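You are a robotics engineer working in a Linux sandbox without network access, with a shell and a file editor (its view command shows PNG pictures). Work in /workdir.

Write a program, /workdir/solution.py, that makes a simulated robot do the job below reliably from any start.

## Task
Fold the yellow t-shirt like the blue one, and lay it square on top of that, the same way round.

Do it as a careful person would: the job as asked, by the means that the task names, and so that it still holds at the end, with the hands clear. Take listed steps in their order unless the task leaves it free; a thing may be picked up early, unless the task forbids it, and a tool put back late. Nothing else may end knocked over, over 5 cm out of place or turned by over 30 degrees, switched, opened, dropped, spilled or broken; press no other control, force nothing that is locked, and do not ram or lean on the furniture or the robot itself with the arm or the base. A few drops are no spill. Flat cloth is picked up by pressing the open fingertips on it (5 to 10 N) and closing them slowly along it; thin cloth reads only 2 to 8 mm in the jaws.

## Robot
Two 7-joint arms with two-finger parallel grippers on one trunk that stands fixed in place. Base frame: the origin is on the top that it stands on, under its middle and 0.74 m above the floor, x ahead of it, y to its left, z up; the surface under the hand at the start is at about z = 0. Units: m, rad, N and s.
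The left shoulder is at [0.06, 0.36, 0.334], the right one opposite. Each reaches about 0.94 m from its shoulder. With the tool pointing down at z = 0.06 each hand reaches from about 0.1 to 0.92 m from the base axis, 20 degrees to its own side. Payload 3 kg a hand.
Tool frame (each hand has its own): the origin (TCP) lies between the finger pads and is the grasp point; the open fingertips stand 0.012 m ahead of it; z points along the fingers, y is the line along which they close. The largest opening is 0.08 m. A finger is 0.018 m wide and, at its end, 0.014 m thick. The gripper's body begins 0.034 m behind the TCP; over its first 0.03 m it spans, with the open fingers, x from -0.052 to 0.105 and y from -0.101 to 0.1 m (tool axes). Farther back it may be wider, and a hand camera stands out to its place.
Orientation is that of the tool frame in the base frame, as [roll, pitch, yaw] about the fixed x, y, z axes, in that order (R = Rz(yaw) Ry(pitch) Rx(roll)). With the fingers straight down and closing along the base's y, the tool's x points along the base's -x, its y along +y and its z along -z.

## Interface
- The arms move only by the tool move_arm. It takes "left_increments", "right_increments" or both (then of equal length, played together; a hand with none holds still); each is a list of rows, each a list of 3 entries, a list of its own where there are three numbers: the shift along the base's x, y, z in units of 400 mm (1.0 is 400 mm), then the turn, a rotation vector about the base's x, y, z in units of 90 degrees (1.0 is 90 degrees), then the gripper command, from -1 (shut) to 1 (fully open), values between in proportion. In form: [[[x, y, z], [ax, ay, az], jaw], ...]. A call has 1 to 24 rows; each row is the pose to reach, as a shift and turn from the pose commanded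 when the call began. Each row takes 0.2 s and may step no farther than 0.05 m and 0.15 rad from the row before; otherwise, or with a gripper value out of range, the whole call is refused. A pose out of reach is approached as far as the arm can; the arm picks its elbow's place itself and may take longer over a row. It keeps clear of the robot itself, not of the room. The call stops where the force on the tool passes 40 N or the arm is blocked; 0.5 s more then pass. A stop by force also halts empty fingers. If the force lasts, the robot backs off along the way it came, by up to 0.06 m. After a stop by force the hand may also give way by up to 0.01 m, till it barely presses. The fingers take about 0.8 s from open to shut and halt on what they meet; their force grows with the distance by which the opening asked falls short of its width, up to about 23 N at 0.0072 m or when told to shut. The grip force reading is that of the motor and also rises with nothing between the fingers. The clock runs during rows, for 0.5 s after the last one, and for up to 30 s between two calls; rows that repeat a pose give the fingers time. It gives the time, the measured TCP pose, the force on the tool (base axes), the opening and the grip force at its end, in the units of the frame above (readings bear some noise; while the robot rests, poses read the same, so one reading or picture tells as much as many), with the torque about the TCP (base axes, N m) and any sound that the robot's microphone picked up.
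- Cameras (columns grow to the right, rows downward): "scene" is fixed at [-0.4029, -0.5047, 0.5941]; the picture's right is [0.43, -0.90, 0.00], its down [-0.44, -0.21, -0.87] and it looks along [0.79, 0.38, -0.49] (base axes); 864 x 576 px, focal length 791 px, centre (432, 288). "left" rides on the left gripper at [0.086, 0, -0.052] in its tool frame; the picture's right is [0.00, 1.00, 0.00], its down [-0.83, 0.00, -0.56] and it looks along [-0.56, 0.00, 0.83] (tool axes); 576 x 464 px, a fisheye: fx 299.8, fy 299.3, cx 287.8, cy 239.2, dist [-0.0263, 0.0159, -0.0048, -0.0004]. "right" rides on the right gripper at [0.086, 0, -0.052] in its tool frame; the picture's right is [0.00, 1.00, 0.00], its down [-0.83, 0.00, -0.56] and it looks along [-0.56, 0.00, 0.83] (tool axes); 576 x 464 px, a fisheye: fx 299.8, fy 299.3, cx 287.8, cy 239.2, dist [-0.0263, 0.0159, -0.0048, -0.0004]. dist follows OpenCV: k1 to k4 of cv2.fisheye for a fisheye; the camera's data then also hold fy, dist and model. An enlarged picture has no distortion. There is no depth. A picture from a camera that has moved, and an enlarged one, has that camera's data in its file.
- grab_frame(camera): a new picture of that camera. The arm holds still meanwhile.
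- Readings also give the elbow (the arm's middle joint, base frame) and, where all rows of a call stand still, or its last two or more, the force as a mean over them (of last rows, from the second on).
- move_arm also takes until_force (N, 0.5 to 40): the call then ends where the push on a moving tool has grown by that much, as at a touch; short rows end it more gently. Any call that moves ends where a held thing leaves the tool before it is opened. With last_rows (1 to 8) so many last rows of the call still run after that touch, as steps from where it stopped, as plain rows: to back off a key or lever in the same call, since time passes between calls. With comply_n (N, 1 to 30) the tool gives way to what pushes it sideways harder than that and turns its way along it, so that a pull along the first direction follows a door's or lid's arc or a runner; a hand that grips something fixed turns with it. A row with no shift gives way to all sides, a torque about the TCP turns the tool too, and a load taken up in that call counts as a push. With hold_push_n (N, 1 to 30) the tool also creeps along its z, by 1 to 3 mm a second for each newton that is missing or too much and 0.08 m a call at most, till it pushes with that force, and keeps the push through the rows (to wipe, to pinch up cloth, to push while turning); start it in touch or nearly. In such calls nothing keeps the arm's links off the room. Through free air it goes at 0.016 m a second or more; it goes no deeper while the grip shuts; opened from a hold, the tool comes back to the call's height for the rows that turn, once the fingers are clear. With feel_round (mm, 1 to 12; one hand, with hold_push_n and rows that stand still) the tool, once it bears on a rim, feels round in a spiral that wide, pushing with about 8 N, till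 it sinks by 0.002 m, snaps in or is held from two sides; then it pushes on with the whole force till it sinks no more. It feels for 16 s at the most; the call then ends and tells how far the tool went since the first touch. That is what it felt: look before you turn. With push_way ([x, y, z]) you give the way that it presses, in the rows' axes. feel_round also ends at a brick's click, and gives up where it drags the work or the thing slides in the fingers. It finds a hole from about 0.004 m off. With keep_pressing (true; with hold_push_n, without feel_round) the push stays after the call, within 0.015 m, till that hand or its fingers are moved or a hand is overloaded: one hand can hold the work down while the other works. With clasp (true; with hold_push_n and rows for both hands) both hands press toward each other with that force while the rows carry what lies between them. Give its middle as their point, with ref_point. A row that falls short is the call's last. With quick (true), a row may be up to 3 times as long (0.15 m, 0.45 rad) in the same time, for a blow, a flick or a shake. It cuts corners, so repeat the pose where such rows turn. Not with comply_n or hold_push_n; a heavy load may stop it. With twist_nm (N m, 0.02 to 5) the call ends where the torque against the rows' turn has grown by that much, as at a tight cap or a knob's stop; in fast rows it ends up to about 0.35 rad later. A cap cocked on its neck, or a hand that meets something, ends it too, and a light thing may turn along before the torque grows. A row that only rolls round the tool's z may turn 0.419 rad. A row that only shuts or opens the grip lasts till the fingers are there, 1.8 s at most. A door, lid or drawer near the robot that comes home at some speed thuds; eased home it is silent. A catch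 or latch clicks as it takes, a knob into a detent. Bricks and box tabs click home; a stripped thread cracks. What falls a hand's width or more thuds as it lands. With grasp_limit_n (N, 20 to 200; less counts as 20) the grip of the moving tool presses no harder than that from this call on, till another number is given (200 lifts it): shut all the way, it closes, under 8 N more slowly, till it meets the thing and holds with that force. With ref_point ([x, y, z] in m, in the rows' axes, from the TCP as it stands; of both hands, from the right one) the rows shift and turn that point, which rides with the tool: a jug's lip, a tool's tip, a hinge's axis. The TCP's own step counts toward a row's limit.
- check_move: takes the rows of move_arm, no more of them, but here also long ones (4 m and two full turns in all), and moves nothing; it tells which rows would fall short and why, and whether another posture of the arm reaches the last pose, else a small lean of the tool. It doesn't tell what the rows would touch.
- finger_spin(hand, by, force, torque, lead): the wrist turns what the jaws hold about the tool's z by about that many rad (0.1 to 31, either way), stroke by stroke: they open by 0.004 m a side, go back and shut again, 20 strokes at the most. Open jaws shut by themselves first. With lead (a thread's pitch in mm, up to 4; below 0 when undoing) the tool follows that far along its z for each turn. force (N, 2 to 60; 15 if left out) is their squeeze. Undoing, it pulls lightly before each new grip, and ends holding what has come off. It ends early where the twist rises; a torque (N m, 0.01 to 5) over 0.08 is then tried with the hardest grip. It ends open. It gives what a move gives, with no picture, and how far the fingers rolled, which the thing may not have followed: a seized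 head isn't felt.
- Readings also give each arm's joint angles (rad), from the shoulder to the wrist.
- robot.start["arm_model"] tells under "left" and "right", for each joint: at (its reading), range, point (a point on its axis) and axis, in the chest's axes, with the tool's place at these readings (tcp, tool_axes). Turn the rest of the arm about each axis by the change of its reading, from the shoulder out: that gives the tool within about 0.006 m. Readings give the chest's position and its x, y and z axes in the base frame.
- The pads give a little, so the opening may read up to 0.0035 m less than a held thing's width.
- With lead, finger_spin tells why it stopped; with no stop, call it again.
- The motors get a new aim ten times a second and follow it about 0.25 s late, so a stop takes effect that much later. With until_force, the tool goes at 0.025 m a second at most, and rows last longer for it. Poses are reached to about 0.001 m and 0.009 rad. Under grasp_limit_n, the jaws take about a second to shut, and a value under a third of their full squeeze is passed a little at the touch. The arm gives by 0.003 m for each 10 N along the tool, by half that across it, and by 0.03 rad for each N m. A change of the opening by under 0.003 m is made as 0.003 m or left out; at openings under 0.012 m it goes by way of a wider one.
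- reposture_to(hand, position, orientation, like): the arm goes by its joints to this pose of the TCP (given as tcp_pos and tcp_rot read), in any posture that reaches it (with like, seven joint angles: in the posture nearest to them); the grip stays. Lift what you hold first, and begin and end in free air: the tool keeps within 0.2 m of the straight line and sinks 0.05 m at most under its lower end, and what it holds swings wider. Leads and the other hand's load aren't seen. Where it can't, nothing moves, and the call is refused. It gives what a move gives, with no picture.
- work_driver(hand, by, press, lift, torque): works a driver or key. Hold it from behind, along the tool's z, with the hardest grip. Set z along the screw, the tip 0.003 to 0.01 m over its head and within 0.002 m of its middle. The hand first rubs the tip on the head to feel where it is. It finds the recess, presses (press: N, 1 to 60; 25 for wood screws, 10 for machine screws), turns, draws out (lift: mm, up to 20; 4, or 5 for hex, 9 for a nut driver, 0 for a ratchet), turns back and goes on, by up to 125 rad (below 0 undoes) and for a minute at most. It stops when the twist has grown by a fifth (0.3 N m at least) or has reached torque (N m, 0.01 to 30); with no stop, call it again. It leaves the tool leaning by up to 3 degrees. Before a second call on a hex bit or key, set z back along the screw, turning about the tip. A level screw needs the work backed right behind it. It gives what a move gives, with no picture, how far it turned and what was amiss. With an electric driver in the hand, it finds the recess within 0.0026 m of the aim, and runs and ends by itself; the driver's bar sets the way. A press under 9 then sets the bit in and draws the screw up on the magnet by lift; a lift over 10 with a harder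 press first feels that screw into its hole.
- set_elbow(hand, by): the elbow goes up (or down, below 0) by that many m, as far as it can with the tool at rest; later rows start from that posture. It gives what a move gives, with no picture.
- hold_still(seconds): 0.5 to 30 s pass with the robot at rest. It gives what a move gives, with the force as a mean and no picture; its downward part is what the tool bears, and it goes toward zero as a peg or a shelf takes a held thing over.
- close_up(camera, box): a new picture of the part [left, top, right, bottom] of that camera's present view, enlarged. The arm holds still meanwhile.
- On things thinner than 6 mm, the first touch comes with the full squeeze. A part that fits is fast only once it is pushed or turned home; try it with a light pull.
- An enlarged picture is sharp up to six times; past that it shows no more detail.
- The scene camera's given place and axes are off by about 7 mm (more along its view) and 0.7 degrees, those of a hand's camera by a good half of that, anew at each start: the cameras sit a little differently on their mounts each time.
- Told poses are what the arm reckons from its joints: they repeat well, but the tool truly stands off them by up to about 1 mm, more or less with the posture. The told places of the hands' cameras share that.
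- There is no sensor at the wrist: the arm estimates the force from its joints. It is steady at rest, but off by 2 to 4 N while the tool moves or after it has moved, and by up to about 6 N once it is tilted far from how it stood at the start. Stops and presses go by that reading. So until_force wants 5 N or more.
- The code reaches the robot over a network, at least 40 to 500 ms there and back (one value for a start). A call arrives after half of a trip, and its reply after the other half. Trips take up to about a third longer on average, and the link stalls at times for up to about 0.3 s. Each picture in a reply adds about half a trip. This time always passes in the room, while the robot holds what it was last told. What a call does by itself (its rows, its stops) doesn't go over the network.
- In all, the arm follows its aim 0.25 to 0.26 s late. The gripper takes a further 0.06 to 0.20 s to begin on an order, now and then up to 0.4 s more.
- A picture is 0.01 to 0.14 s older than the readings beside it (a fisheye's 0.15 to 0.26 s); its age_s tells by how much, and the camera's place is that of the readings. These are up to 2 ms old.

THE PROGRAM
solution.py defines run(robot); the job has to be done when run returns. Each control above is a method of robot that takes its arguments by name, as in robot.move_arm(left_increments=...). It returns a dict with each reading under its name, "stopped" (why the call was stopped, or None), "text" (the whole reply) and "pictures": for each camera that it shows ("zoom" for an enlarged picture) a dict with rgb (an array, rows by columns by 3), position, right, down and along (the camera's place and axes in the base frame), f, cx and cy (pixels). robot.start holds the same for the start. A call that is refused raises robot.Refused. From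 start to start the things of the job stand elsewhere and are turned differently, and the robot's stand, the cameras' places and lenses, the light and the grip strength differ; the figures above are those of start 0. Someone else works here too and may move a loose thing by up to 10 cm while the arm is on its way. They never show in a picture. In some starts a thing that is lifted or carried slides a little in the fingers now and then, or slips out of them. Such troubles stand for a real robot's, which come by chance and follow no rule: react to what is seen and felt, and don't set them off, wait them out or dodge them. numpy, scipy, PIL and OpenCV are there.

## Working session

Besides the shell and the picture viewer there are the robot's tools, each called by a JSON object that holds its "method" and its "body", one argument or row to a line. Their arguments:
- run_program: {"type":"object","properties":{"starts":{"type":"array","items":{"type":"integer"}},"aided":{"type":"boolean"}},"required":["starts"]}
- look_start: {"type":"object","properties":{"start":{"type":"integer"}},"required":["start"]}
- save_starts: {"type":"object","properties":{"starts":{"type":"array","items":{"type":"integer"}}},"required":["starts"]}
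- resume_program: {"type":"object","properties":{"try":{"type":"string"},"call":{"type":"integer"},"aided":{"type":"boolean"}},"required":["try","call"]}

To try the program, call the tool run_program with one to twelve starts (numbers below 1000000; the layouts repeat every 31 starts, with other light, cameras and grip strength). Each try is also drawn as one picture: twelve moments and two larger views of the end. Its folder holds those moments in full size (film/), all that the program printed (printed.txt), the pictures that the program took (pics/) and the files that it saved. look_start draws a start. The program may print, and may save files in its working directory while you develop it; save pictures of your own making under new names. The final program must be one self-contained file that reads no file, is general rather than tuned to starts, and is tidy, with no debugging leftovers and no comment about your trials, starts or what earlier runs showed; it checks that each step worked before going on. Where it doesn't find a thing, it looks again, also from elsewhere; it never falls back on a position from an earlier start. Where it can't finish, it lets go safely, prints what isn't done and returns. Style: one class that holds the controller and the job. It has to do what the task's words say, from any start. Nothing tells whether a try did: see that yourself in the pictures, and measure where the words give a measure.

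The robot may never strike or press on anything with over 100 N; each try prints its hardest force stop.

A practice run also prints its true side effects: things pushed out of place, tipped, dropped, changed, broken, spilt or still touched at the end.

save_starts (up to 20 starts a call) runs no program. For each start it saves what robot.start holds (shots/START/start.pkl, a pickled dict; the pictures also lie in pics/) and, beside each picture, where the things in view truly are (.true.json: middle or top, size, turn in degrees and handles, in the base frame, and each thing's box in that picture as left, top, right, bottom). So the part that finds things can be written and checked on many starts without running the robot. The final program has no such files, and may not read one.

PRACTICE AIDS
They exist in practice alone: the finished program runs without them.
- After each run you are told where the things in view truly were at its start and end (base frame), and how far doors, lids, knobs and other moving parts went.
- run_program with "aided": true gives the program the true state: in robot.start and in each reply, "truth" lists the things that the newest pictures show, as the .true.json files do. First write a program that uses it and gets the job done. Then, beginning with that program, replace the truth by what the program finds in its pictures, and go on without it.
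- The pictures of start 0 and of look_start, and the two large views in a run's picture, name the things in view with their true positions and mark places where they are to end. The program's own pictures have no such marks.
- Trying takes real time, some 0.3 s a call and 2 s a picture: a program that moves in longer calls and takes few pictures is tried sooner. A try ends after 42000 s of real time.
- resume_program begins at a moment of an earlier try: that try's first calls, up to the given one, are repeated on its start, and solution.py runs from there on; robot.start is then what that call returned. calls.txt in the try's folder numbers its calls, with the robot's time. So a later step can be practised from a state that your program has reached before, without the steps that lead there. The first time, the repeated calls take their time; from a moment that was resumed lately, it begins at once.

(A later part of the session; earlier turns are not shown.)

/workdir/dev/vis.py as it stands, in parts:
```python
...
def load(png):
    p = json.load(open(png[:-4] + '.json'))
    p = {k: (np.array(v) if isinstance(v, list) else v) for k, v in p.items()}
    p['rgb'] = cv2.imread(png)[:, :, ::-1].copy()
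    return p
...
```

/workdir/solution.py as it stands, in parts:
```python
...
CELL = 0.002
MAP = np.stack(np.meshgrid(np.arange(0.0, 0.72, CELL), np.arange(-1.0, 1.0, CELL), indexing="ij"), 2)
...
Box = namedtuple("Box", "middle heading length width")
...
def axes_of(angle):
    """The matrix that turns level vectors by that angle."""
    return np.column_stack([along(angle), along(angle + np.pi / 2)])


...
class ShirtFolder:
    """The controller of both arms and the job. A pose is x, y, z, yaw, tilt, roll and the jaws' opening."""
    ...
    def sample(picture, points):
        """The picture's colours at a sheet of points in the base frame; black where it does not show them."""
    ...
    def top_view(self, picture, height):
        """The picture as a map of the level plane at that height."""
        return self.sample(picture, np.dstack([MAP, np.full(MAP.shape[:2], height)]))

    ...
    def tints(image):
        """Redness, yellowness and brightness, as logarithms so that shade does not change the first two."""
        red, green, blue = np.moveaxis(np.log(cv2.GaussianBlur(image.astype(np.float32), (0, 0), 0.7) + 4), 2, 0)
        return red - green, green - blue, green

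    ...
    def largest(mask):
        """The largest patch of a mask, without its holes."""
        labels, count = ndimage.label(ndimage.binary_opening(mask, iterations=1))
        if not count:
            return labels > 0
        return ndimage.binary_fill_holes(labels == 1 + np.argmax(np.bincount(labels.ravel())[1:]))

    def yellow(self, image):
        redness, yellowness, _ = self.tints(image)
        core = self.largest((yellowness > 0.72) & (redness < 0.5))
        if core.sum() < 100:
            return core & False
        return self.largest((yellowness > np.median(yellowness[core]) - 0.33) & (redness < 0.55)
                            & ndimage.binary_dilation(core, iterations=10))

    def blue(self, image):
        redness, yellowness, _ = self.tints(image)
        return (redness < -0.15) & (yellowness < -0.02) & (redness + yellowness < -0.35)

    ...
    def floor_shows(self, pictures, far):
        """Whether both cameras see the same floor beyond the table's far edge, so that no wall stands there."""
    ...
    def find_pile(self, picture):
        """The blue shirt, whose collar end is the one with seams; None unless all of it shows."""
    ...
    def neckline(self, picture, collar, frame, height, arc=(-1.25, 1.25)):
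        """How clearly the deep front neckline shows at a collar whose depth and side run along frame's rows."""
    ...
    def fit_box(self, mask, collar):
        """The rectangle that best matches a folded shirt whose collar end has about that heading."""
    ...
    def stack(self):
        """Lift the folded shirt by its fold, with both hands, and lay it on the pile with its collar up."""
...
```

View /workdir/tmp/a.png

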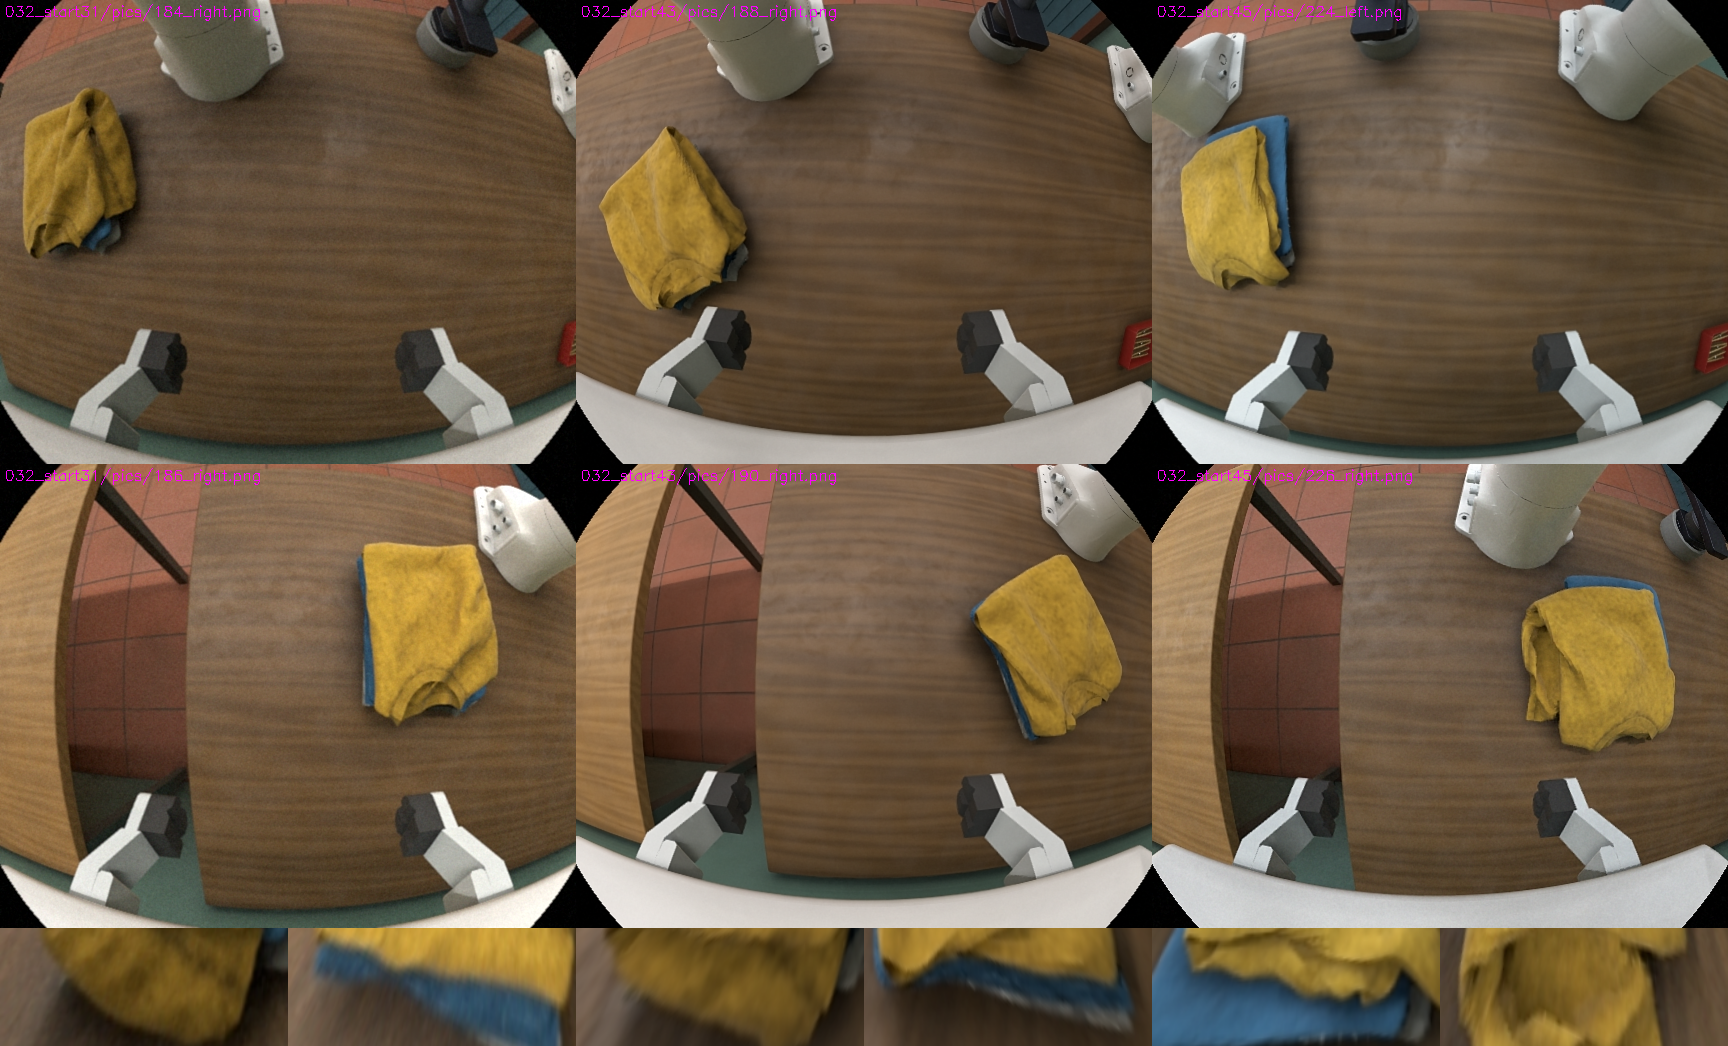

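```bash
cd /workdir; for s in 31 42 45; do echo == $s; grep "t-shirt\|folding" runs/032_start$s/log.txt | cut -c1-100 | awk '{k=$3 $4 $5 $6 $7 $8 $9 $10; if(!(k in seen)){print; seen[k]=1}}'; done; echo; sed -n '/length=0.334/,$p' runs/032_start59/log.txt | head -30 | cut -c1-420; echo; sed -n '/ 408.5 .* carry/,$p' runs/032_start50/log.txt | grep -v "faults\|t-shirt" | cut -c1-520
```

```text
== 31
 398.3  2547 folding lead=right drawn=[-0.216 -0.178] pile=[ 0.227 -0.597  0.077  0.208  0.171] end=
 407.1  2629     folded blue t-shirt [0.232, -0.598, 0.031] {'yaw': -87.0}
 407.1  2629     folded white t-shirt [0.244, -0.592, 0.01] {'yaw': -89.0}
== 42
 391.6  2109 folding lead=right drawn=[-0.217  0.021] pile=[ 0.296 -0.456 -0.547  0.204  0.169] end=
 399.9  2199     folded blue t-shirt [0.305, -0.464, 0.031] {'yaw': -122.0}
 399.9  2199     folded white t-shirt [0.313, -0.461, 0.01] {'yaw': -124.0}
== 45
 365.4  2134 folding lead=left drawn=[-0.123  0.102] pile=[ 0.276 -0.238  0.178  0.203  0.168] end=[
 373.2  2211     folded blue t-shirt [0.277, -0.235, 0.031] {'yaw': -81.0}
 373.2  2211     folded white t-shirt [0.288, -0.224, 0.01] {'yaw': -83.0}
 434.8  2532     folded blue t-shirt [0.251, -0.213, 0.031] {'yaw': -87.0}
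 434.8  2532     folded white t-shirt [0.28, -0.219, 0.01] {'yaw': -85.0}

  27.0   220 state l:[ 0.38   0.001  0.547  0.002 -0.042  0.02 ] F[-0.7, 1.0, -2.1] w=0.0069 q=[1.3, -0.2, -0.4, 1.8, -0.1, 1.6, 0.9] r:[ 0.4   -0.299  0.34   1.57  -0.302  0.004] F[-2.3, 0.5, 1.9] w=0.08 q=[0.4, -0.7, -0.3, 2.7, 0.1, 1.1, -1.5] length=0.334
  27.0   220 plan cost=0.119 worst=0.001
  32.0   273 <right> cross 0.007 [[0.346, 0.234, 0.002], [0.293, 0.149, 0.002], [0.366, 0.015, 0.012], [0.42, 0.263, 0.108]] neck [0.37, 0.144, 0.002] open 0.22 top 0.147 rect [[0.357, 0.31], [0.353, 0.016], [0.441, 0.044], [0.416, 0.303]] 
  32.0   273 tip
  32.0   273 plan cost=0.028 worst=0.0
  39.4   372 press z=[14.5] push=[2.1]
  40.4   383 press z=[14.3] push=[4.5]
  47.9   460 pinched l:[0.411 0.249 0.124 0.004 0.126 0.198] F[-1.9, -0.5, 0.2] w=0.0069 q=[1.0, -0.0, -0.6, 2.7, -0.3, 0.7, 0.6] r:[ 0.354  0.033  0.014  1.089 -0.009  0.002] F[0.4, -1.3, 3.9] w=0.004 q=[0.7, 0.5, 0.2, 2.4, -0.3, 0.3, 0.1]
  49.3   475 plan cost=3.91 worst=0.003
  54.7   514 <left> cross -0.001 [[0.36, 0.033, 0.053], [0.37, -0.044, 0.215], [0.376, -0.014, 0.53], [0.435, -0.004, 0.077]] neck [0.359, -0.045, 0.305] open 0.11 top 0.553 rect [[0.311, 0.04], [0.367, -0.072], [0.437, -0.03], [0.423, 0.118]] 
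  54.7   514 state TROUBLE shake_out the shirt does not hang from the hand l:[ 0.4    0.3    0.34  -1.461  0.747 -0.464] F[-0.9, 1.8, -1.8] w=0.08 q=[1.1, -0.2, -0.7, 2.2, -0.4, 1.9, -0.8] r:[0.379 0.    0.548 1.082 0.003 0.004] F[-1.1, -0.7, -0.9] w=0.0039 q=[0.5, -0.2, 0.3, 1.8, 0.1, 1.6, -0.3]
  54.7   514 plan cost=0.044 worst=0.0
  59.4   547   faults [(0, 'l.wrist', 0.007), (2, 'l.wrist', 0.026)] {'left': [[0.4, 0.3, 0.34, -1.48, 0.81, -0.44], [0.38, 0.34, 0.52, -0.15, 0.97, 0.11]], 'right': [[0.34, 0.0, 0.13, 1.08, 0.02, 0.01], [0.38, -0.34, 0.52, 0.01, 0.37, 0.0]]}
  59.4   547 plan cost=61.729 worst=0.025
  59.4   548   faults [(3, 'l.wrist', 0.025)] {'left': [[0.4, 0.3, 0.34, -1.49, 0.81, -0.46], [0.38, 0.34, 0.52, -0.22, 0.98, 0.07]], 'right': [[0.34, 0.0, 0.13, 1.08, 0.01, 0.0], [0.38, -0.34, 0.52, 0.01, 0.35, 0.02]]}
  59.4   548 plan cost=60.956 worst=0.024
  59.4   549   faults [(3, 'l.wrist', 0.021)] {'left': [[0.4, 0.3, 0.34, -1.47, 0.79, -0.48], [0.38, 0.34, 0.52, -0.12, 0.99, 0.15]], 'right': [[0.34, 0.0, 0.13, 1.08, 0.01, -0.0], [0.38, -0.34, 0.52, 0.0, 0.35, 0.0]]}
  59.4   549 plan cost=59.776 worst=0.02
  59.4   549 state TROUBLE shake_out no clear way for the arms l:[ 0.4    0.3    0.34  -1.457  0.749 -0.463] F[-1.0, 1.7, -1.6] w=0.08 q=[1.1, -0.2, -0.7, 2.2, -0.4, 1.9, -0.8] r:[ 0.339  0.     0.08   1.082  0.005 -0.005] F[-2.3, -0.7, 0.2] w=0.0398 q=[0.5, 0.3, 0.3, 2.5, -0.3, 0.4, 0.0]
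  59.4   549   faults [(1, 'l.wrist', 0.006), (2, 'l.wrist', 0.026)] {'left': [[0.4, 0.3, 0.34, -1.44, 0.82, -0.45], [0.38, 0.34, 0.52, -0.19, 0.97, 0.06]], 'right': [[0.34, 0.0, 0.13, 1.09, 0.09, 0.11], [0.38, -0.34, 0.52, -0.1, 0.38, -0.02]]}
  59.4   549 plan cost=61.599 worst=0.025
  59.4   550   faults [(3, 'l.wrist', 0.025)] {'left': [[0.4, 0.3, 0.34, -1.46, 0.77, -0.51], [0.38, 0.34, 0.52, -0.23, 0.97, 0.07]], 'right': [[0.34, 0.0, 0.13, 1.08, 0.01, -0.02], [0.38, -0.34, 0.52, 0.02, 0.34, 0.01]]}
  59.4   550 plan cost=59.783 worst=0.024
  59.4   551   faults [(3, 'l.wrist', 0.021)] {'left': [[0.4, 0.3, 0.34, -1.47, 0.79, -0.48], [0.38, 0.34, 0.52, -0.12, 0.99, 0.15]], 'right': [[0.34, 0.0, 0.13, 1.08, 0.01, -0.0], [0.38, -0.34, 0.52, 0.0, 0.35, 0.0]]}
  59.4   551 plan cost=59.776 worst=0.02
  59.4   551 state TROUBLE shake_out no clear way for the arms l:[ 0.4    0.3    0.34  -1.457  0.749 -0.463] F[-1.0, 1.7, -1.6] w=0.08 q=[1.1, -0.2, -0.7, 2.2, -0.4, 1.9, -0.8] r:[ 0.339  0.     0.08   1.082  0.005 -0.005] F[-2.3, -0.7, 0.2] w=0.0398 q=[0.5, 0.3, 0.3, 2.5, -0.3, 0.4, 0.0]
  59.4   552   faults [(0, 'l.wrist', 0.006), (2, 'l.wrist', 0.023)] {'left': [[0.4, 0.3, 0.34, -1.46, 0.79, -0.47], [0.38, 0.34, 0.52, -0.18, 0.98, 0.08]], 'right': [[0.34, 0.0, 0.13, 0.95, 0.05, 0.11], [0.38, -0.34, 0.52, 0.04, 0.32, 0.0]]}
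  59.4   552 plan cost=58.337 worst=0.023
  59.4   552   faults [(0, 'l.wrist', 0.008), (3, 'l.wrist', 0.021)] {'left': [[0.4, 0.3, 0.34, -1.49, 0.76, -0.48], [0.38, 0.34, 0.52, -0.19, 0.98, 0.09]], 'right': [[0.34, 0.0, 0.13, 1.08, 0.0, -0.01], [0.38, -0.34, 0.52, -0.0, 0.36, -0.01]]}
  59.4   552 plan cost=56.447 worst=0.021

 408.5  2479 carry hang=0.185 gaps=[0.039 0.036] options=[([0.2, -0.04], np.float64(0.07), np.float64(0.065), 'left'), ([0.2, -0.03], np.float64(-0.22), np.float64(0.081), 'left'), ([0.08, 0.16], np.float64(0.0), np.float64(0.155), 'right')]
 408.5  2513 plan cost=12.248 worst=0.008
 449.9  2532 short ['right hand out of reach, approached as far as the arm can: row 14 (row 14: the arm would meet the other arm; short by 0.021 m and 0.052 rad)']
 449.9  2532 state TROUBLE stack a hand fell short of its way l:[ 0.427  0.063  0.121 -2.725  0.253  0.087] F[3.8, 0.2, -0.1] w=0.0422 q=[0.7, 0.2, -0.1, 2.6, -0.7, 0.3, -1.5] r:[ 0.31   0.008  0.137  0.109 -0.262  0.316] F[2.2, -1.7, -0.8] w=0.0396 q=[1.0, 0.1, -0.2, 2.8, -0.8, -0.1, 1.4]
 449.9  2532 plan cost=3.938 worst=0.008
 459.6  2539 survey table=[ 0.612 -0.576  0.834] walls=[-0.2    1.    -0.596  0.854] pile=[ 0.198 -0.159  0.455  0.205  0.171] shirt=[0.351 0.139]
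 459.6  2539 plan cost=0.028 worst=0.0
 463.1  2542 plan cost=0.028 worst=0.0
 469.8  2547 packet box=[0.35  0.143 1.677 0.209 0.176] over=0.008 fill=1.017
 469.8  2547 carry hang=0.185 gaps=[0.039 0.036] options=[([0.2, -0.04], np.float64(0.07), np.float64(0.065), 'left'), ([0.21, -0.06], np.float64(0.41), np.float64(0.072), 'left'), ([0.08, 0.16], np.float64(0.0), np.float64(0.155), 'right')]
 469.8  2606 plan cost=6.688 worst=0.004
 515.5  2645 press z=[19.1 18.3] push=[0.1 5.4]
 516.8  2655 press z=[18.5 18.3] push=[0.1 5.5]
 518.8  2675 pinched l:[ 0.429  0.073  0.02  -2.979 -0.368 -0.116] F[2.3, 1.2, 3.7] w=0.005 q=[0.8, 0.5, -0.2, 2.2, 0.4, 0.8, -2.7] r:[ 0.289  0.059  0.019  0.243 -0.117  0.112] F[1.9, -2.9, 6.1] w=0.0079 q=[1.2, 0.5, -0.1, 2.5, 0.5, 0.0, 0.4]
 518.8  2675 folding lead=left drawn=[-0.195  0.043] pile=[ 0.2   -0.158  0.467  0.207  0.171] end=[-1.012 -0.282  0.289  2.177 -0.263  0.028]
 526.1  2739 STOP stopped in row 14 (right hand): the force on the tool passed its limit at 52 N (the readings are from after the stop); the commanded pose is
 526.1  2739 state TROUBLE stack stopped in row 14 (right hand): the force on the tool passed its limit at 52 N (the readings are from after the stop); the commanded pose is now the measured one l:[ 0.469 -0.043  0.243 -1.215 -0.339  0.376] F[3.1, -0.2, -0.1] w=0.004 q=[0.2, 0.1, 0.6, 2.4, -0.8, 0.3, 0.3] r:[ 0.514 -0.166  0.243  1.94  -0.014  0.108] F[1.9, -0.4, 1.4] w=0.0069 q=[1.1, 0.0, -0.7, 2.3, 0.0, 1.0, -1.6]
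 527.6  2752 plan cost=0.125 worst=0.001
 531.7  2784 plan cost=0.093 worst=0.001
 537.6  2799 <left> cross 0.003 [[0.356, 0.105, 0.002], [0.324, 0.02, 0.004], [0.427, -0.02, 0.001], [0.338, 0.019, 0.027]] neck [0.38, 0.062, 0.001] open 0.18 top 0.097 rect [[0.269, 0.033], [0.391, -0.068], [0.469, 0.067], [0.386, 0.126]] 
 537.6  2800 survey table=[ 0.612 -0.576  0.834] walls=[-0.2    0.612 -0.596  0.854] pile=[ 0.199 -0.16   0.452  0.204  0.171] shirt=[0.372 0.029]
 537.6  2800 plan cost=0.028 worst=0.0
 541.3  2803 plan cost=0.036 worst=0.0
 548.8  2808 packet box=[0.376 0.035 2.419 0.16  0.158] over=0.02 fill=0.974
 548.8  2808 state TROUBLE stack the shirt is not folded neatly l:[ 0.403  0.03   0.52  -0.     0.351  0.002] F[3.4, 1.3, -0.3] w=0.0799 q=[0.6, -0.1, 0.1, 1.6, 0.2, 1.8, 0.7] r:[ 0.38  -0.39   0.52   0.004  0.354 -0.002] F[2.0, -0.1, 0.9] w=0.0799 q=[0.5, -0.5, -0.4, 2.0, -0.2, 2.0, 0.1]
 548.8  2808 enough
 548.8  2808 plan cost=0.032 worst=0.0
```

View /workdir/runs/032_start59/film.png

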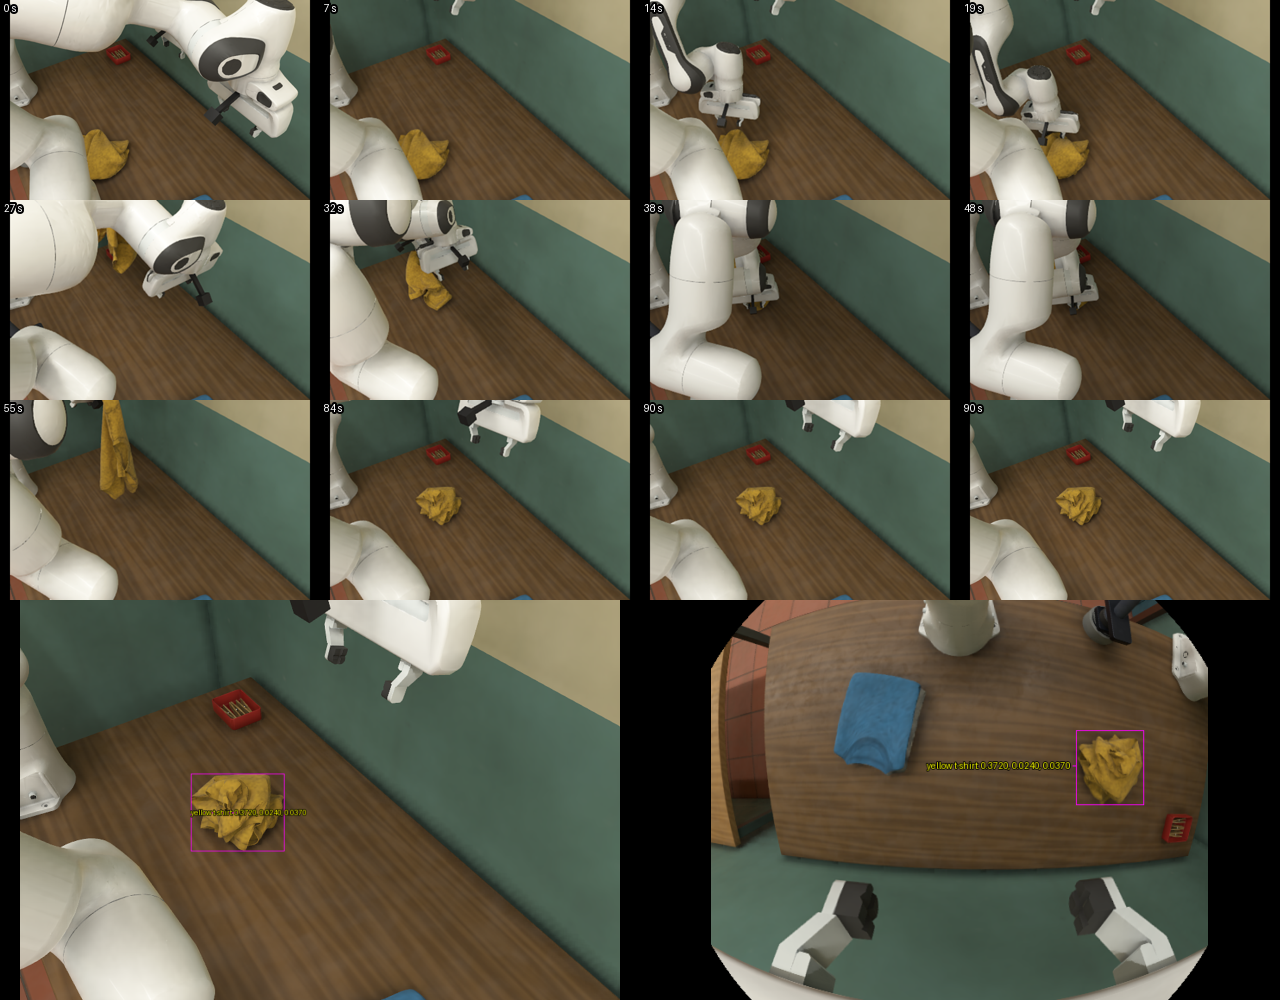

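```bash
cd /workdir; cat > tmp/t1.py <<'E'
import sys; sys.path[:0]=['/workdir/dev','/workdir']
import numpy as np, cv2, glob, vis, os, json
from solution import *
np.set_printoptions(precision=3,suppress=True)
x=ShirtFolder.__new__(ShirtFolder)
print([t for t in json.load(open(glob.glob('shots/0/pics/*right*.true.json')[0])) if 'blue' in str(t)])
ims=[]
for s,c,yaw in ((31,(.232,-.598),-87),(42,(.305,-.464),-122),(43,(.317,-.504),-59),(45,(.277,-.235),-81),(50,(.202,-.151),-64)):
    for f in sorted(glob.glob(f'runs/032_start{s}/pics/*zoom.png')):
        p=vis.load(f)
        if abs(p['position'][1]-c[1])>0.03: continue
        v=x.top_view(p,0.036); m=x.largest(x.blue(v))
        if m.sum()*CELL**2<.03: continue
        ax=axes_of(np.radians(yaw+90)); l=(MAP[m]-c)@ax
        print(s,f[-12:],l.min(0),l.max(0),np.ptp(l,axis=0), np.hstack(x.find_pile(p)))
        g=np.stack(np.meshgrid(np.linspace(.15,-.15,300),np.linspace(.15,-.15,300),indexing='ij'),2)@ax.T+c
        im=np.ascontiguousarray(x.sample(p,np.dstack([g,np.full(g.shape[:2],0.04)]))[...,::-1])
        cv2.rectangle(im,(150-94,150-114),(150+94,150+114),(255,0,255),1); ims.append(im); break
cv2.imwrite('tmp/a.png',np.hstack(ims))
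x.trace=lambda *a,**k: print(k, end=' ')
for f in sorted(glob.glob('runs/032_start*/pics/*left.png')):
    n=int(f[-12:-9]); 
    for d in (1,):
        g=f[:-12]+f'{n+d:03d}_right.png'
        if os.path.exists(g):
            ps={'left':vis.load(f),'right':vis.load(g)}
            if min(p['position'][2] for p in ps.values())>.5 and abs(ps['left']['position'][1]-.34)<.05 and abs(ps['right']['position'][1]+.34)<.05:
                x.floor_shows(ps,0.612 if '50' in f[:16] else .655); print(f, ps['left']['position'], ps['right']['position'])
E
python tmp/t1.py
```

```text
[]
31 126_zoom.png [-0.113 -0.087] [0.106 0.093] [0.219 0.18 ] [ 0.227 -0.597  0.075  0.208  0.171]
42 166_zoom.png [-0.117 -0.086] [0.099 0.093] [0.217 0.178] [ 0.296 -0.456 -0.547  0.204  0.169]
43 141_zoom.png [-0.112 -0.086] [0.104 0.092] [0.216 0.178] [ 0.31  -0.506  0.554  0.204  0.169]
45 168_zoom.png [-0.107 -0.09 ] [0.107 0.087] [0.214 0.177] [ 0.276 -0.238  0.178  0.203  0.168]
50 168_zoom.png [-0.112 -0.094] [0.106 0.086] [0.218 0.179] [ 0.2   -0.158  0.464  0.207  0.171]
{'match': np.float32(0.0628447)} runs/032_start31/pics/002_left.png [0.317 0.34  0.599] [ 0.316 -0.341  0.599]
{'match': np.float32(0.0630914)} runs/032_start31/pics/046_left.png [0.317 0.34  0.599] [ 0.317 -0.341  0.599]
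{'match': np.float32(0.077556305)} runs/032_start31/pics/120_left.png [0.317 0.34  0.599] [ 0.316 -0.341  0.599]
{'match': np.float32(0.059477326)} runs/032_start31/pics/188_left.png [0.318 0.34  0.599] [ 0.318 -0.341  0.599]
{'match': np.float32(0.08388913)} runs/032_start42/pics/002_left.png [0.317 0.339 0.599] [ 0.316 -0.341  0.6  ]
{'match': np.float32(0.08915504)} runs/032_start42/pics/078_left.png [0.318 0.34  0.6  ] [ 0.317 -0.34   0.599]
{'match': np.float32(0.10910907)} runs/032_start42/pics/162_left.png [0.318 0.34  0.599] [ 0.317 -0.341  0.6  ]
{'match': np.float32(0.08187945)} runs/032_start42/pics/239_left.png [0.317 0.34  0.6  ] [ 0.316 -0.34   0.6  ]
{'match': np.float32(0.078685746)} runs/032_start43/pics/002_left.png [0.317 0.34  0.599] [ 0.316 -0.34   0.6  ]
{'match': np.float32(0.075082615)} runs/032_start43/pics/049_left.png [0.318 0.34  0.599] [ 0.316 -0.341  0.599]
{'match': np.float32(0.06794857)} runs/032_start43/pics/137_left.png [0.318 0.339 0.599] [ 0.317 -0.34   0.599]
{'match': np.float32(0.08743374)} runs/032_start43/pics/192_left.png [0.317 0.34  0.599] [ 0.316 -0.343  0.599]
{'match': np.float32(0.08393134)} runs/032_start45/pics/002_left.png [0.317 0.339 0.599] [ 0.316 -0.341  0.599]
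{'match': np.float32(0.07267914)} runs/032_start45/pics/053_left.png [0.318 0.339 0.599] [ 0.317 -0.341  0.599]
{'match': np.float32(0.075107485)} runs/032_start45/pics/078_left.png [0.317 0.34  0.599] [ 0.317 -0.342  0.599]
{'match': np.float32(0.0867378)} runs/032_start45/pics/121_left.png [0.317 0.34  0.599] [ 0.317 -0.34   0.6  ]
{'match': np.float32(0.096933715)} runs/032_start45/pics/164_left.png [0.317 0.34  0.6  ] [ 0.316 -0.342  0.6  ]
{'match': np.float32(0.076404974)} runs/032_start45/pics/228_left.png [0.317 0.339 0.6  ] [ 0.317 -0.341  0.599]
{'match': np.float32(0.14912122)} runs/032_start50/pics/002_left.png [0.317 0.34  0.599] [ 0.317 -0.341  0.599]
{'match': np.float32(0.15798631)} runs/032_start50/pics/052_left.png [0.317 0.339 0.599] [ 0.317 -0.341  0.6  ]
{'match': np.float32(0.12996289)} runs/032_start50/pics/084_left.png [0.317 0.34  0.599] [ 0.318 -0.341  0.599]
{'match': np.float32(0.14697333)} runs/032_start50/pics/164_left.png [0.318 0.34  0.599] [ 0.316 -0.341  0.599]
{'match': np.float32(0.2876521)} runs/032_start50/pics/179_left.png [0.318 0.354 0.599] [ 0.314 -0.32   0.595]
{'match': np.float32(0.1534373)} runs/032_start50/pics/203_left.png [0.318 0.34  0.599] [ 0.316 -0.341  0.6  ]
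{'match': np.float32(0.15283053)} runs/032_start50/pics/213_left.png [0.318 0.339 0.6  ] [ 0.316 -0.342  0.6  ]
{'match': np.float32(0.13209093)} runs/032_start59/pics/002_left.png [0.319 0.34  0.599] [ 0.316 -0.341  0.6  ]
{'match': np.float32(0.0)} runs/032_start59/pics/038_left.png [0.376 0.335 0.621] [ 0.315 -0.341  0.598]
```

View /workdir/tmp/a.png

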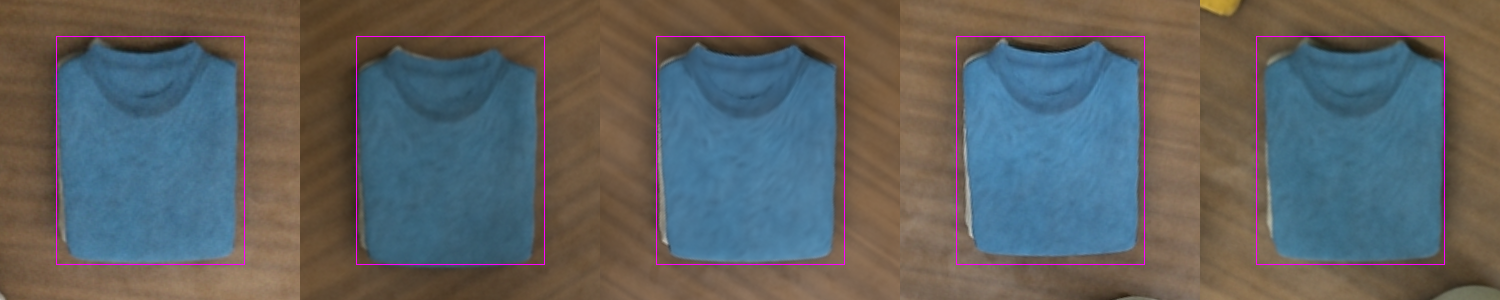

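```bash
cd /workdir; for s in 31 42 43 45; do echo == $s; sed -n '/ carry /,$p' runs/032_start$s/log.txt | grep "press\|pinched\|square" | sed 's/q=\[[^]]*\]//g' | cut -c1-240; done; cat > tmp/t2.py <<'E'
import sys; sys.path[:0]=['/workdir/dev','/workdir']
import numpy as np, cv2, glob, vis, os, json
from solution import *
np.set_printoptions(precision=3,suppress=True)
x=ShirtFolder.__new__(ShirtFolder)
piles={31:[0.227,-0.597,0.075,0.208,0.171],42:[0.296,-0.456,-0.547,0.204,0.169],43:[0.31,-0.506,0.554,0.204,0.169],45:[0.276,-0.238,0.178,0.203,0.168]}
for s,ks in ((31,(168,181)),(43,(169,184)),(42,(193,229)),(45,(197,222))):
  for k in ks:
    p=vis.load(f'runs/032_start{s}/pics/{k}_zoom.png'); P=piles[s]; pile=Box(np.array(P[:2]),*P[2:])
    v=x.top_view(p,.045); m=x.yellow(v); box=x.fit_box(m,pile.heading)
    l=(MAP[m]-pile.middle)@axes_of(pile.heading); o=(MAP[m]-box.middle)@axes_of(box.heading)
    frame=-axes_of(box.heading).T; tips=box.middle+np.percentile((MAP[m]-box.middle)@frame[0],.1)*frame[0]
    b=x.tints(v)[2]; inner=ndimage.binary_erosion(m,iterations=8)&((MAP-tips)@frame[0]>.075)
    g=cv2.GaussianBlur(b,(0,0),2); gr=np.hypot(*np.gradient(g))
    print(s,k,'edges',l.min(0),l.max(0),'own',np.ptp(o,axis=0),'box',np.hstack(box)[3:],[(round(float(a),2),c) for a,c in (x.neckline(p,tips-d*frame[0],frame,.054) for d in (.006,.02))],'rough',gr[inner].mean().round(4),np.percentile(gr[inner],95).round(4))
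E
python tmp/t2.py
```

```text
== 31
 395.3  2514 press z=[21.8 18.2] push=[11.   3.1]
 396.4  2524 press z=[21.8 17.2] push=[10.9  5.3]
 398.3  2547 pinched l:[ 0.42   0.072  0.023 -3.098 -0.44  -0.111] F[-1.0, -5.1, 15.8] w=0.009  r:[0.277 0.081 0.018 0.053 0.004 0.11 ] F[0.9, -2.6, 4.8] w=0.0067 
 440.3  2782 square box=[ 0.207 -0.582  0.153  0.215  0.183] shift=[ 0.023 -0.016] turn=-0.076
 448.8  2800 press z=[59.4] push=[1.5]
 449.9  2808 press z=[57.9] push=[3.]
 451.0  2816 press z=[57.4] push=[5.1]
 452.9  2833 pinched l:[ 0.38   0.341  0.521 -0.21   0.344  0.001] F[0.6, -2.2, 0.5] w=0.08  r:[ 0.307 -0.617  0.058 -2.09  -0.005 -0.116] F[3.8, -2.2, 6.3] w=0.0032 
 461.6  2879 square box=[ 0.22  -0.586  0.122  0.216  0.193] shift=[ 0.011 -0.011] turn=-0.045
== 42
 389.6  2077 press z=[19.2 19.5] push=[3.5 4.7]
 391.6  2109 pinched l:[ 0.453  0.082  0.019 -2.971 -0.401 -0.105] F[-2.3, -2.9, 4.3] w=0.0077  r:[ 0.302  0.085  0.02  -0.018 -0.016  0.115] F[0.6, -1.6, 4.5] w=0.007 
 427.9  2374 square box=[ 0.277 -0.419 -0.421  0.207  0.191] shift=[ 0.04  -0.021] turn=-0.126
 437.8  2401 press z=[60.4] push=[1.6]
 439.0  2413 press z=[58.5] push=[3.8]
 440.2  2426 press z=[57.9] push=[6.]
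 442.3  2449 pinched l:[ 0.38   0.34   0.521 -0.044  0.356 -0.004] F[0.0, 1.9, -0.9] w=0.0777  r:[ 0.337 -0.497  0.059 -2.596  0.016 -0.116] F[1.7, -2.4, 6.2] w=0.0032 
 453.1  2490 square box=[ 0.283 -0.44  -0.363  0.209  0.204] shift=[ 0.024 -0.007] turn=-0.184
 462.5  2504 press z=[59.1] push=[-1.4]
 463.7  2512 press z=[58.] push=[1.9]
 464.9  2520 press z=[57.5] push=[7.9]
 466.9  2535 pinched l:[ 0.38   0.34   0.521 -0.009  0.351 -0.002] F[0.4, 0.1, -2.6] w=0.0777  r:[ 0.361 -0.467  0.057 -2.393  0.003 -0.112] F[1.0, -0.7, 8.1] w=0.0024 
 476.6  2567 square box=[ 0.284 -0.442 -0.429  0.211  0.2  ] shift=[ 0.022 -0.006] turn=-0.118
 486.2  2584 press z=[59.3] push=[1.3]
 487.4  2593 press z=[57.9] push=[4.5]
 489.4  2609 pinched l:[ 0.38   0.34   0.52  -0.002  0.347  0.   ] F[-1.2, 0.1, -0.9] w=0.0777  r:[ 0.354 -0.478  0.058 -2.381 -0.002 -0.109] F[2.8, -1.9, 2.6] w=0.0035 
 498.6  2643 square box=[ 0.289 -0.445 -0.436  0.213  0.203] shift=[ 0.017 -0.006] turn=-0.111
 508.3  2661 press z=[59.2] push=[-0.8]
 509.5  2670 press z=[57.7] push=[7.5]
 511.5  2688 pinched l:[ 0.38   0.34   0.52  -0.002  0.347  0.   ] F[1.0, 0.1, -1.3] w=0.0777  r:[ 0.367 -0.475  0.057 -2.459  0.007 -0.108] F[1.2, -3.4, 1.2] w=0.0042 
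 515.1  2717 state TROUBLE square_up the shirt does not lie square on the pile l:[ 0.38   0.34   0.52  -0.002  0.347  0.   ] F[1.2, 0.4, -0.8] w=0.0777  r:[ 0.392 -0.536  0.099 -2.564  0.031 -0.004] F[1.0, 0.3, -1.5] w=0.0248 
== 43
 308.7  1709 press z=[21.1 18.1] push=[6.2 4.3]
 310.5  1729 pinched l:[ 0.448  0.068  0.021 -2.98  -0.401 -0.105] F[-1.8, -4.0, 8.4] w=0.0073  r:[ 0.292  0.078  0.019 -0.105  0.044  0.116] F[0.2, -1.8, 6.1] w=0.0069 
 342.9  1963 square box=[ 0.29  -0.508  0.648  0.207  0.194] shift=[ 0.023 -0.009] turn=-0.094
 350.8  1982 press z=[59.9] push=[1.7]
 351.8  1989 press z=[58.3] push=[4.1]
 352.8  1997 press z=[58.] push=[6.1]
 354.6  2016 pinched l:[0.38  0.339 0.52  0.187 0.424 0.027] F[-0.4, -0.2, -0.6] w=0.0799  r:[ 0.366 -0.475  0.058  1.772  0.003  0.103] F[-0.2, 1.4, 3.7] w=0.0033 
 362.8  2082 square box=[ 0.307 -0.503  0.561  0.212  0.193] shift=[ 0.006 -0.004] turn=-0.008
 375.2  2093 state TROUBLE check the shirt does not lie square on the pile l:[0.38  0.34  0.521 0.04  0.358 0.004] F[1.0, -0.3, 0.6] w=0.0799  r:[ 0.421 -0.769  0.3   -0.001  0.571 -0.002] F[-0.7, 1.7, -0.1] w=0.0799 
== 45
 361.4  2068 press z=[19.6 18.3] push=[4.7 1.8]
 362.4  2087 press z=[19.6 17.8] push=[4.9 3.5]
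 363.4  2104 press z=[19.6 17.2] push=[4.8 5.6]
 365.4  2134 pinched l:[ 0.45   0.074  0.019 -2.763 -0.496 -0.105] F[0.1, -0.4, 0.3] w=0.0064  r:[0.29  0.071 0.019 0.086 0.009 0.117] F[0.2, -1.1, 11.0] w=0.0075 
 394.3  2360 square box=[ 0.275 -0.253  0.112  0.201  0.195] shift=[0.008 0.014] turn=0.066
 401.6  2386 press z=[60.3] push=[3.9]
 402.6  2398 press z=[59.6] push=[5.5]
 404.4  2418 pinched l:[ 0.328 -0.163  0.06  -0.339  0.002 -0.116] F[1.2, 4.4, 6.7] w=0.0032  r:[ 0.36  -0.238  0.52  -0.005  0.349 -0.009] F[-0.8, 1.4, 0.7] w=0.0798 
 411.5  2449 square box=[ 0.279 -0.251  0.128  0.206  0.196] shift=[0.004 0.013] turn=0.05
 418.7  2468 press z=[60.8] push=[2.]
 419.8  2477 press z=[59.9] push=[5.4]
 421.6  2497 pinched l:[ 0.314 -0.161  0.06  -0.136 -0.002 -0.121] F[1.3, 3.9, 8.0] w=0.0043  r:[ 0.36  -0.238  0.52  -0.005  0.349 -0.009] F[-1.2, 1.5, 1.0] w=0.0798 
 430.6  2528 square box=[ 0.28  -0.249  0.159  0.208  0.203] shift=[0.003 0.011] turn=0.019
31 168 edges [-0.134 -0.084] [0.098 0.116] own [0.232 0.191] box [0.217 0.185] [(0.29, array([-0.006,  0.02 ])), (0.29, array([0.008, 0.02 ]))] rough 0.0102 0.0242
31 181 edges [-0.122 -0.088] [0.117 0.115] own [0.233 0.207] box [0.218 0.195] [(0.28, array([0.   , 0.018])), (0.37, array([-0.013,  0.02 ]))] rough 0.0183 0.0578
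43 169 edges [-0.132 -0.097] [0.095 0.115] own [0.222 0.206] box [0.209 0.196] [(0.77, array([-0.01 ,  0.011])), (0.77, array([0.004, 0.011]))] rough 0.0098 0.0237
43 184 edges [-0.11  -0.098] [0.116 0.105] own [0.226 0.203] box [0.214 0.195] [(0.6, array([-0.013,  0.013])), (0.6, array([0.001, 0.013]))] rough 0.0083 0.0193
42 193 edges [-0.147 -0.089] [0.083 0.129] own [0.227 0.203] box [0.209 0.193] [(0.5, array([-0.009,  0.004])), (0.5, array([0.005, 0.004]))] rough 0.0095 0.0251
42 229 edges [-0.133 -0.102] [0.11  0.116] own [0.237 0.219] box [0.215 0.205] [(0.21, array([-0.01 , -0.005])), (0.21, array([ 0.004, -0.005]))] rough 0.0248 0.0674
45 197 edges [-0.11  -0.122] [0.121 0.09 ] own [0.225 0.212] box [0.202 0.197] [(0.57, array([-0.02 ,  0.011])), (0.57, array([-0.006,  0.011]))] rough 0.0124 0.0344
45 222 edges [-0.108 -0.126] [0.117 0.101] own [0.223 0.227] box [0.209 0.205] [(0.22, array([-0.017, -0.006])), (0.64, array([-0.017, -0.018]))] rough 0.0108 0.0305
```

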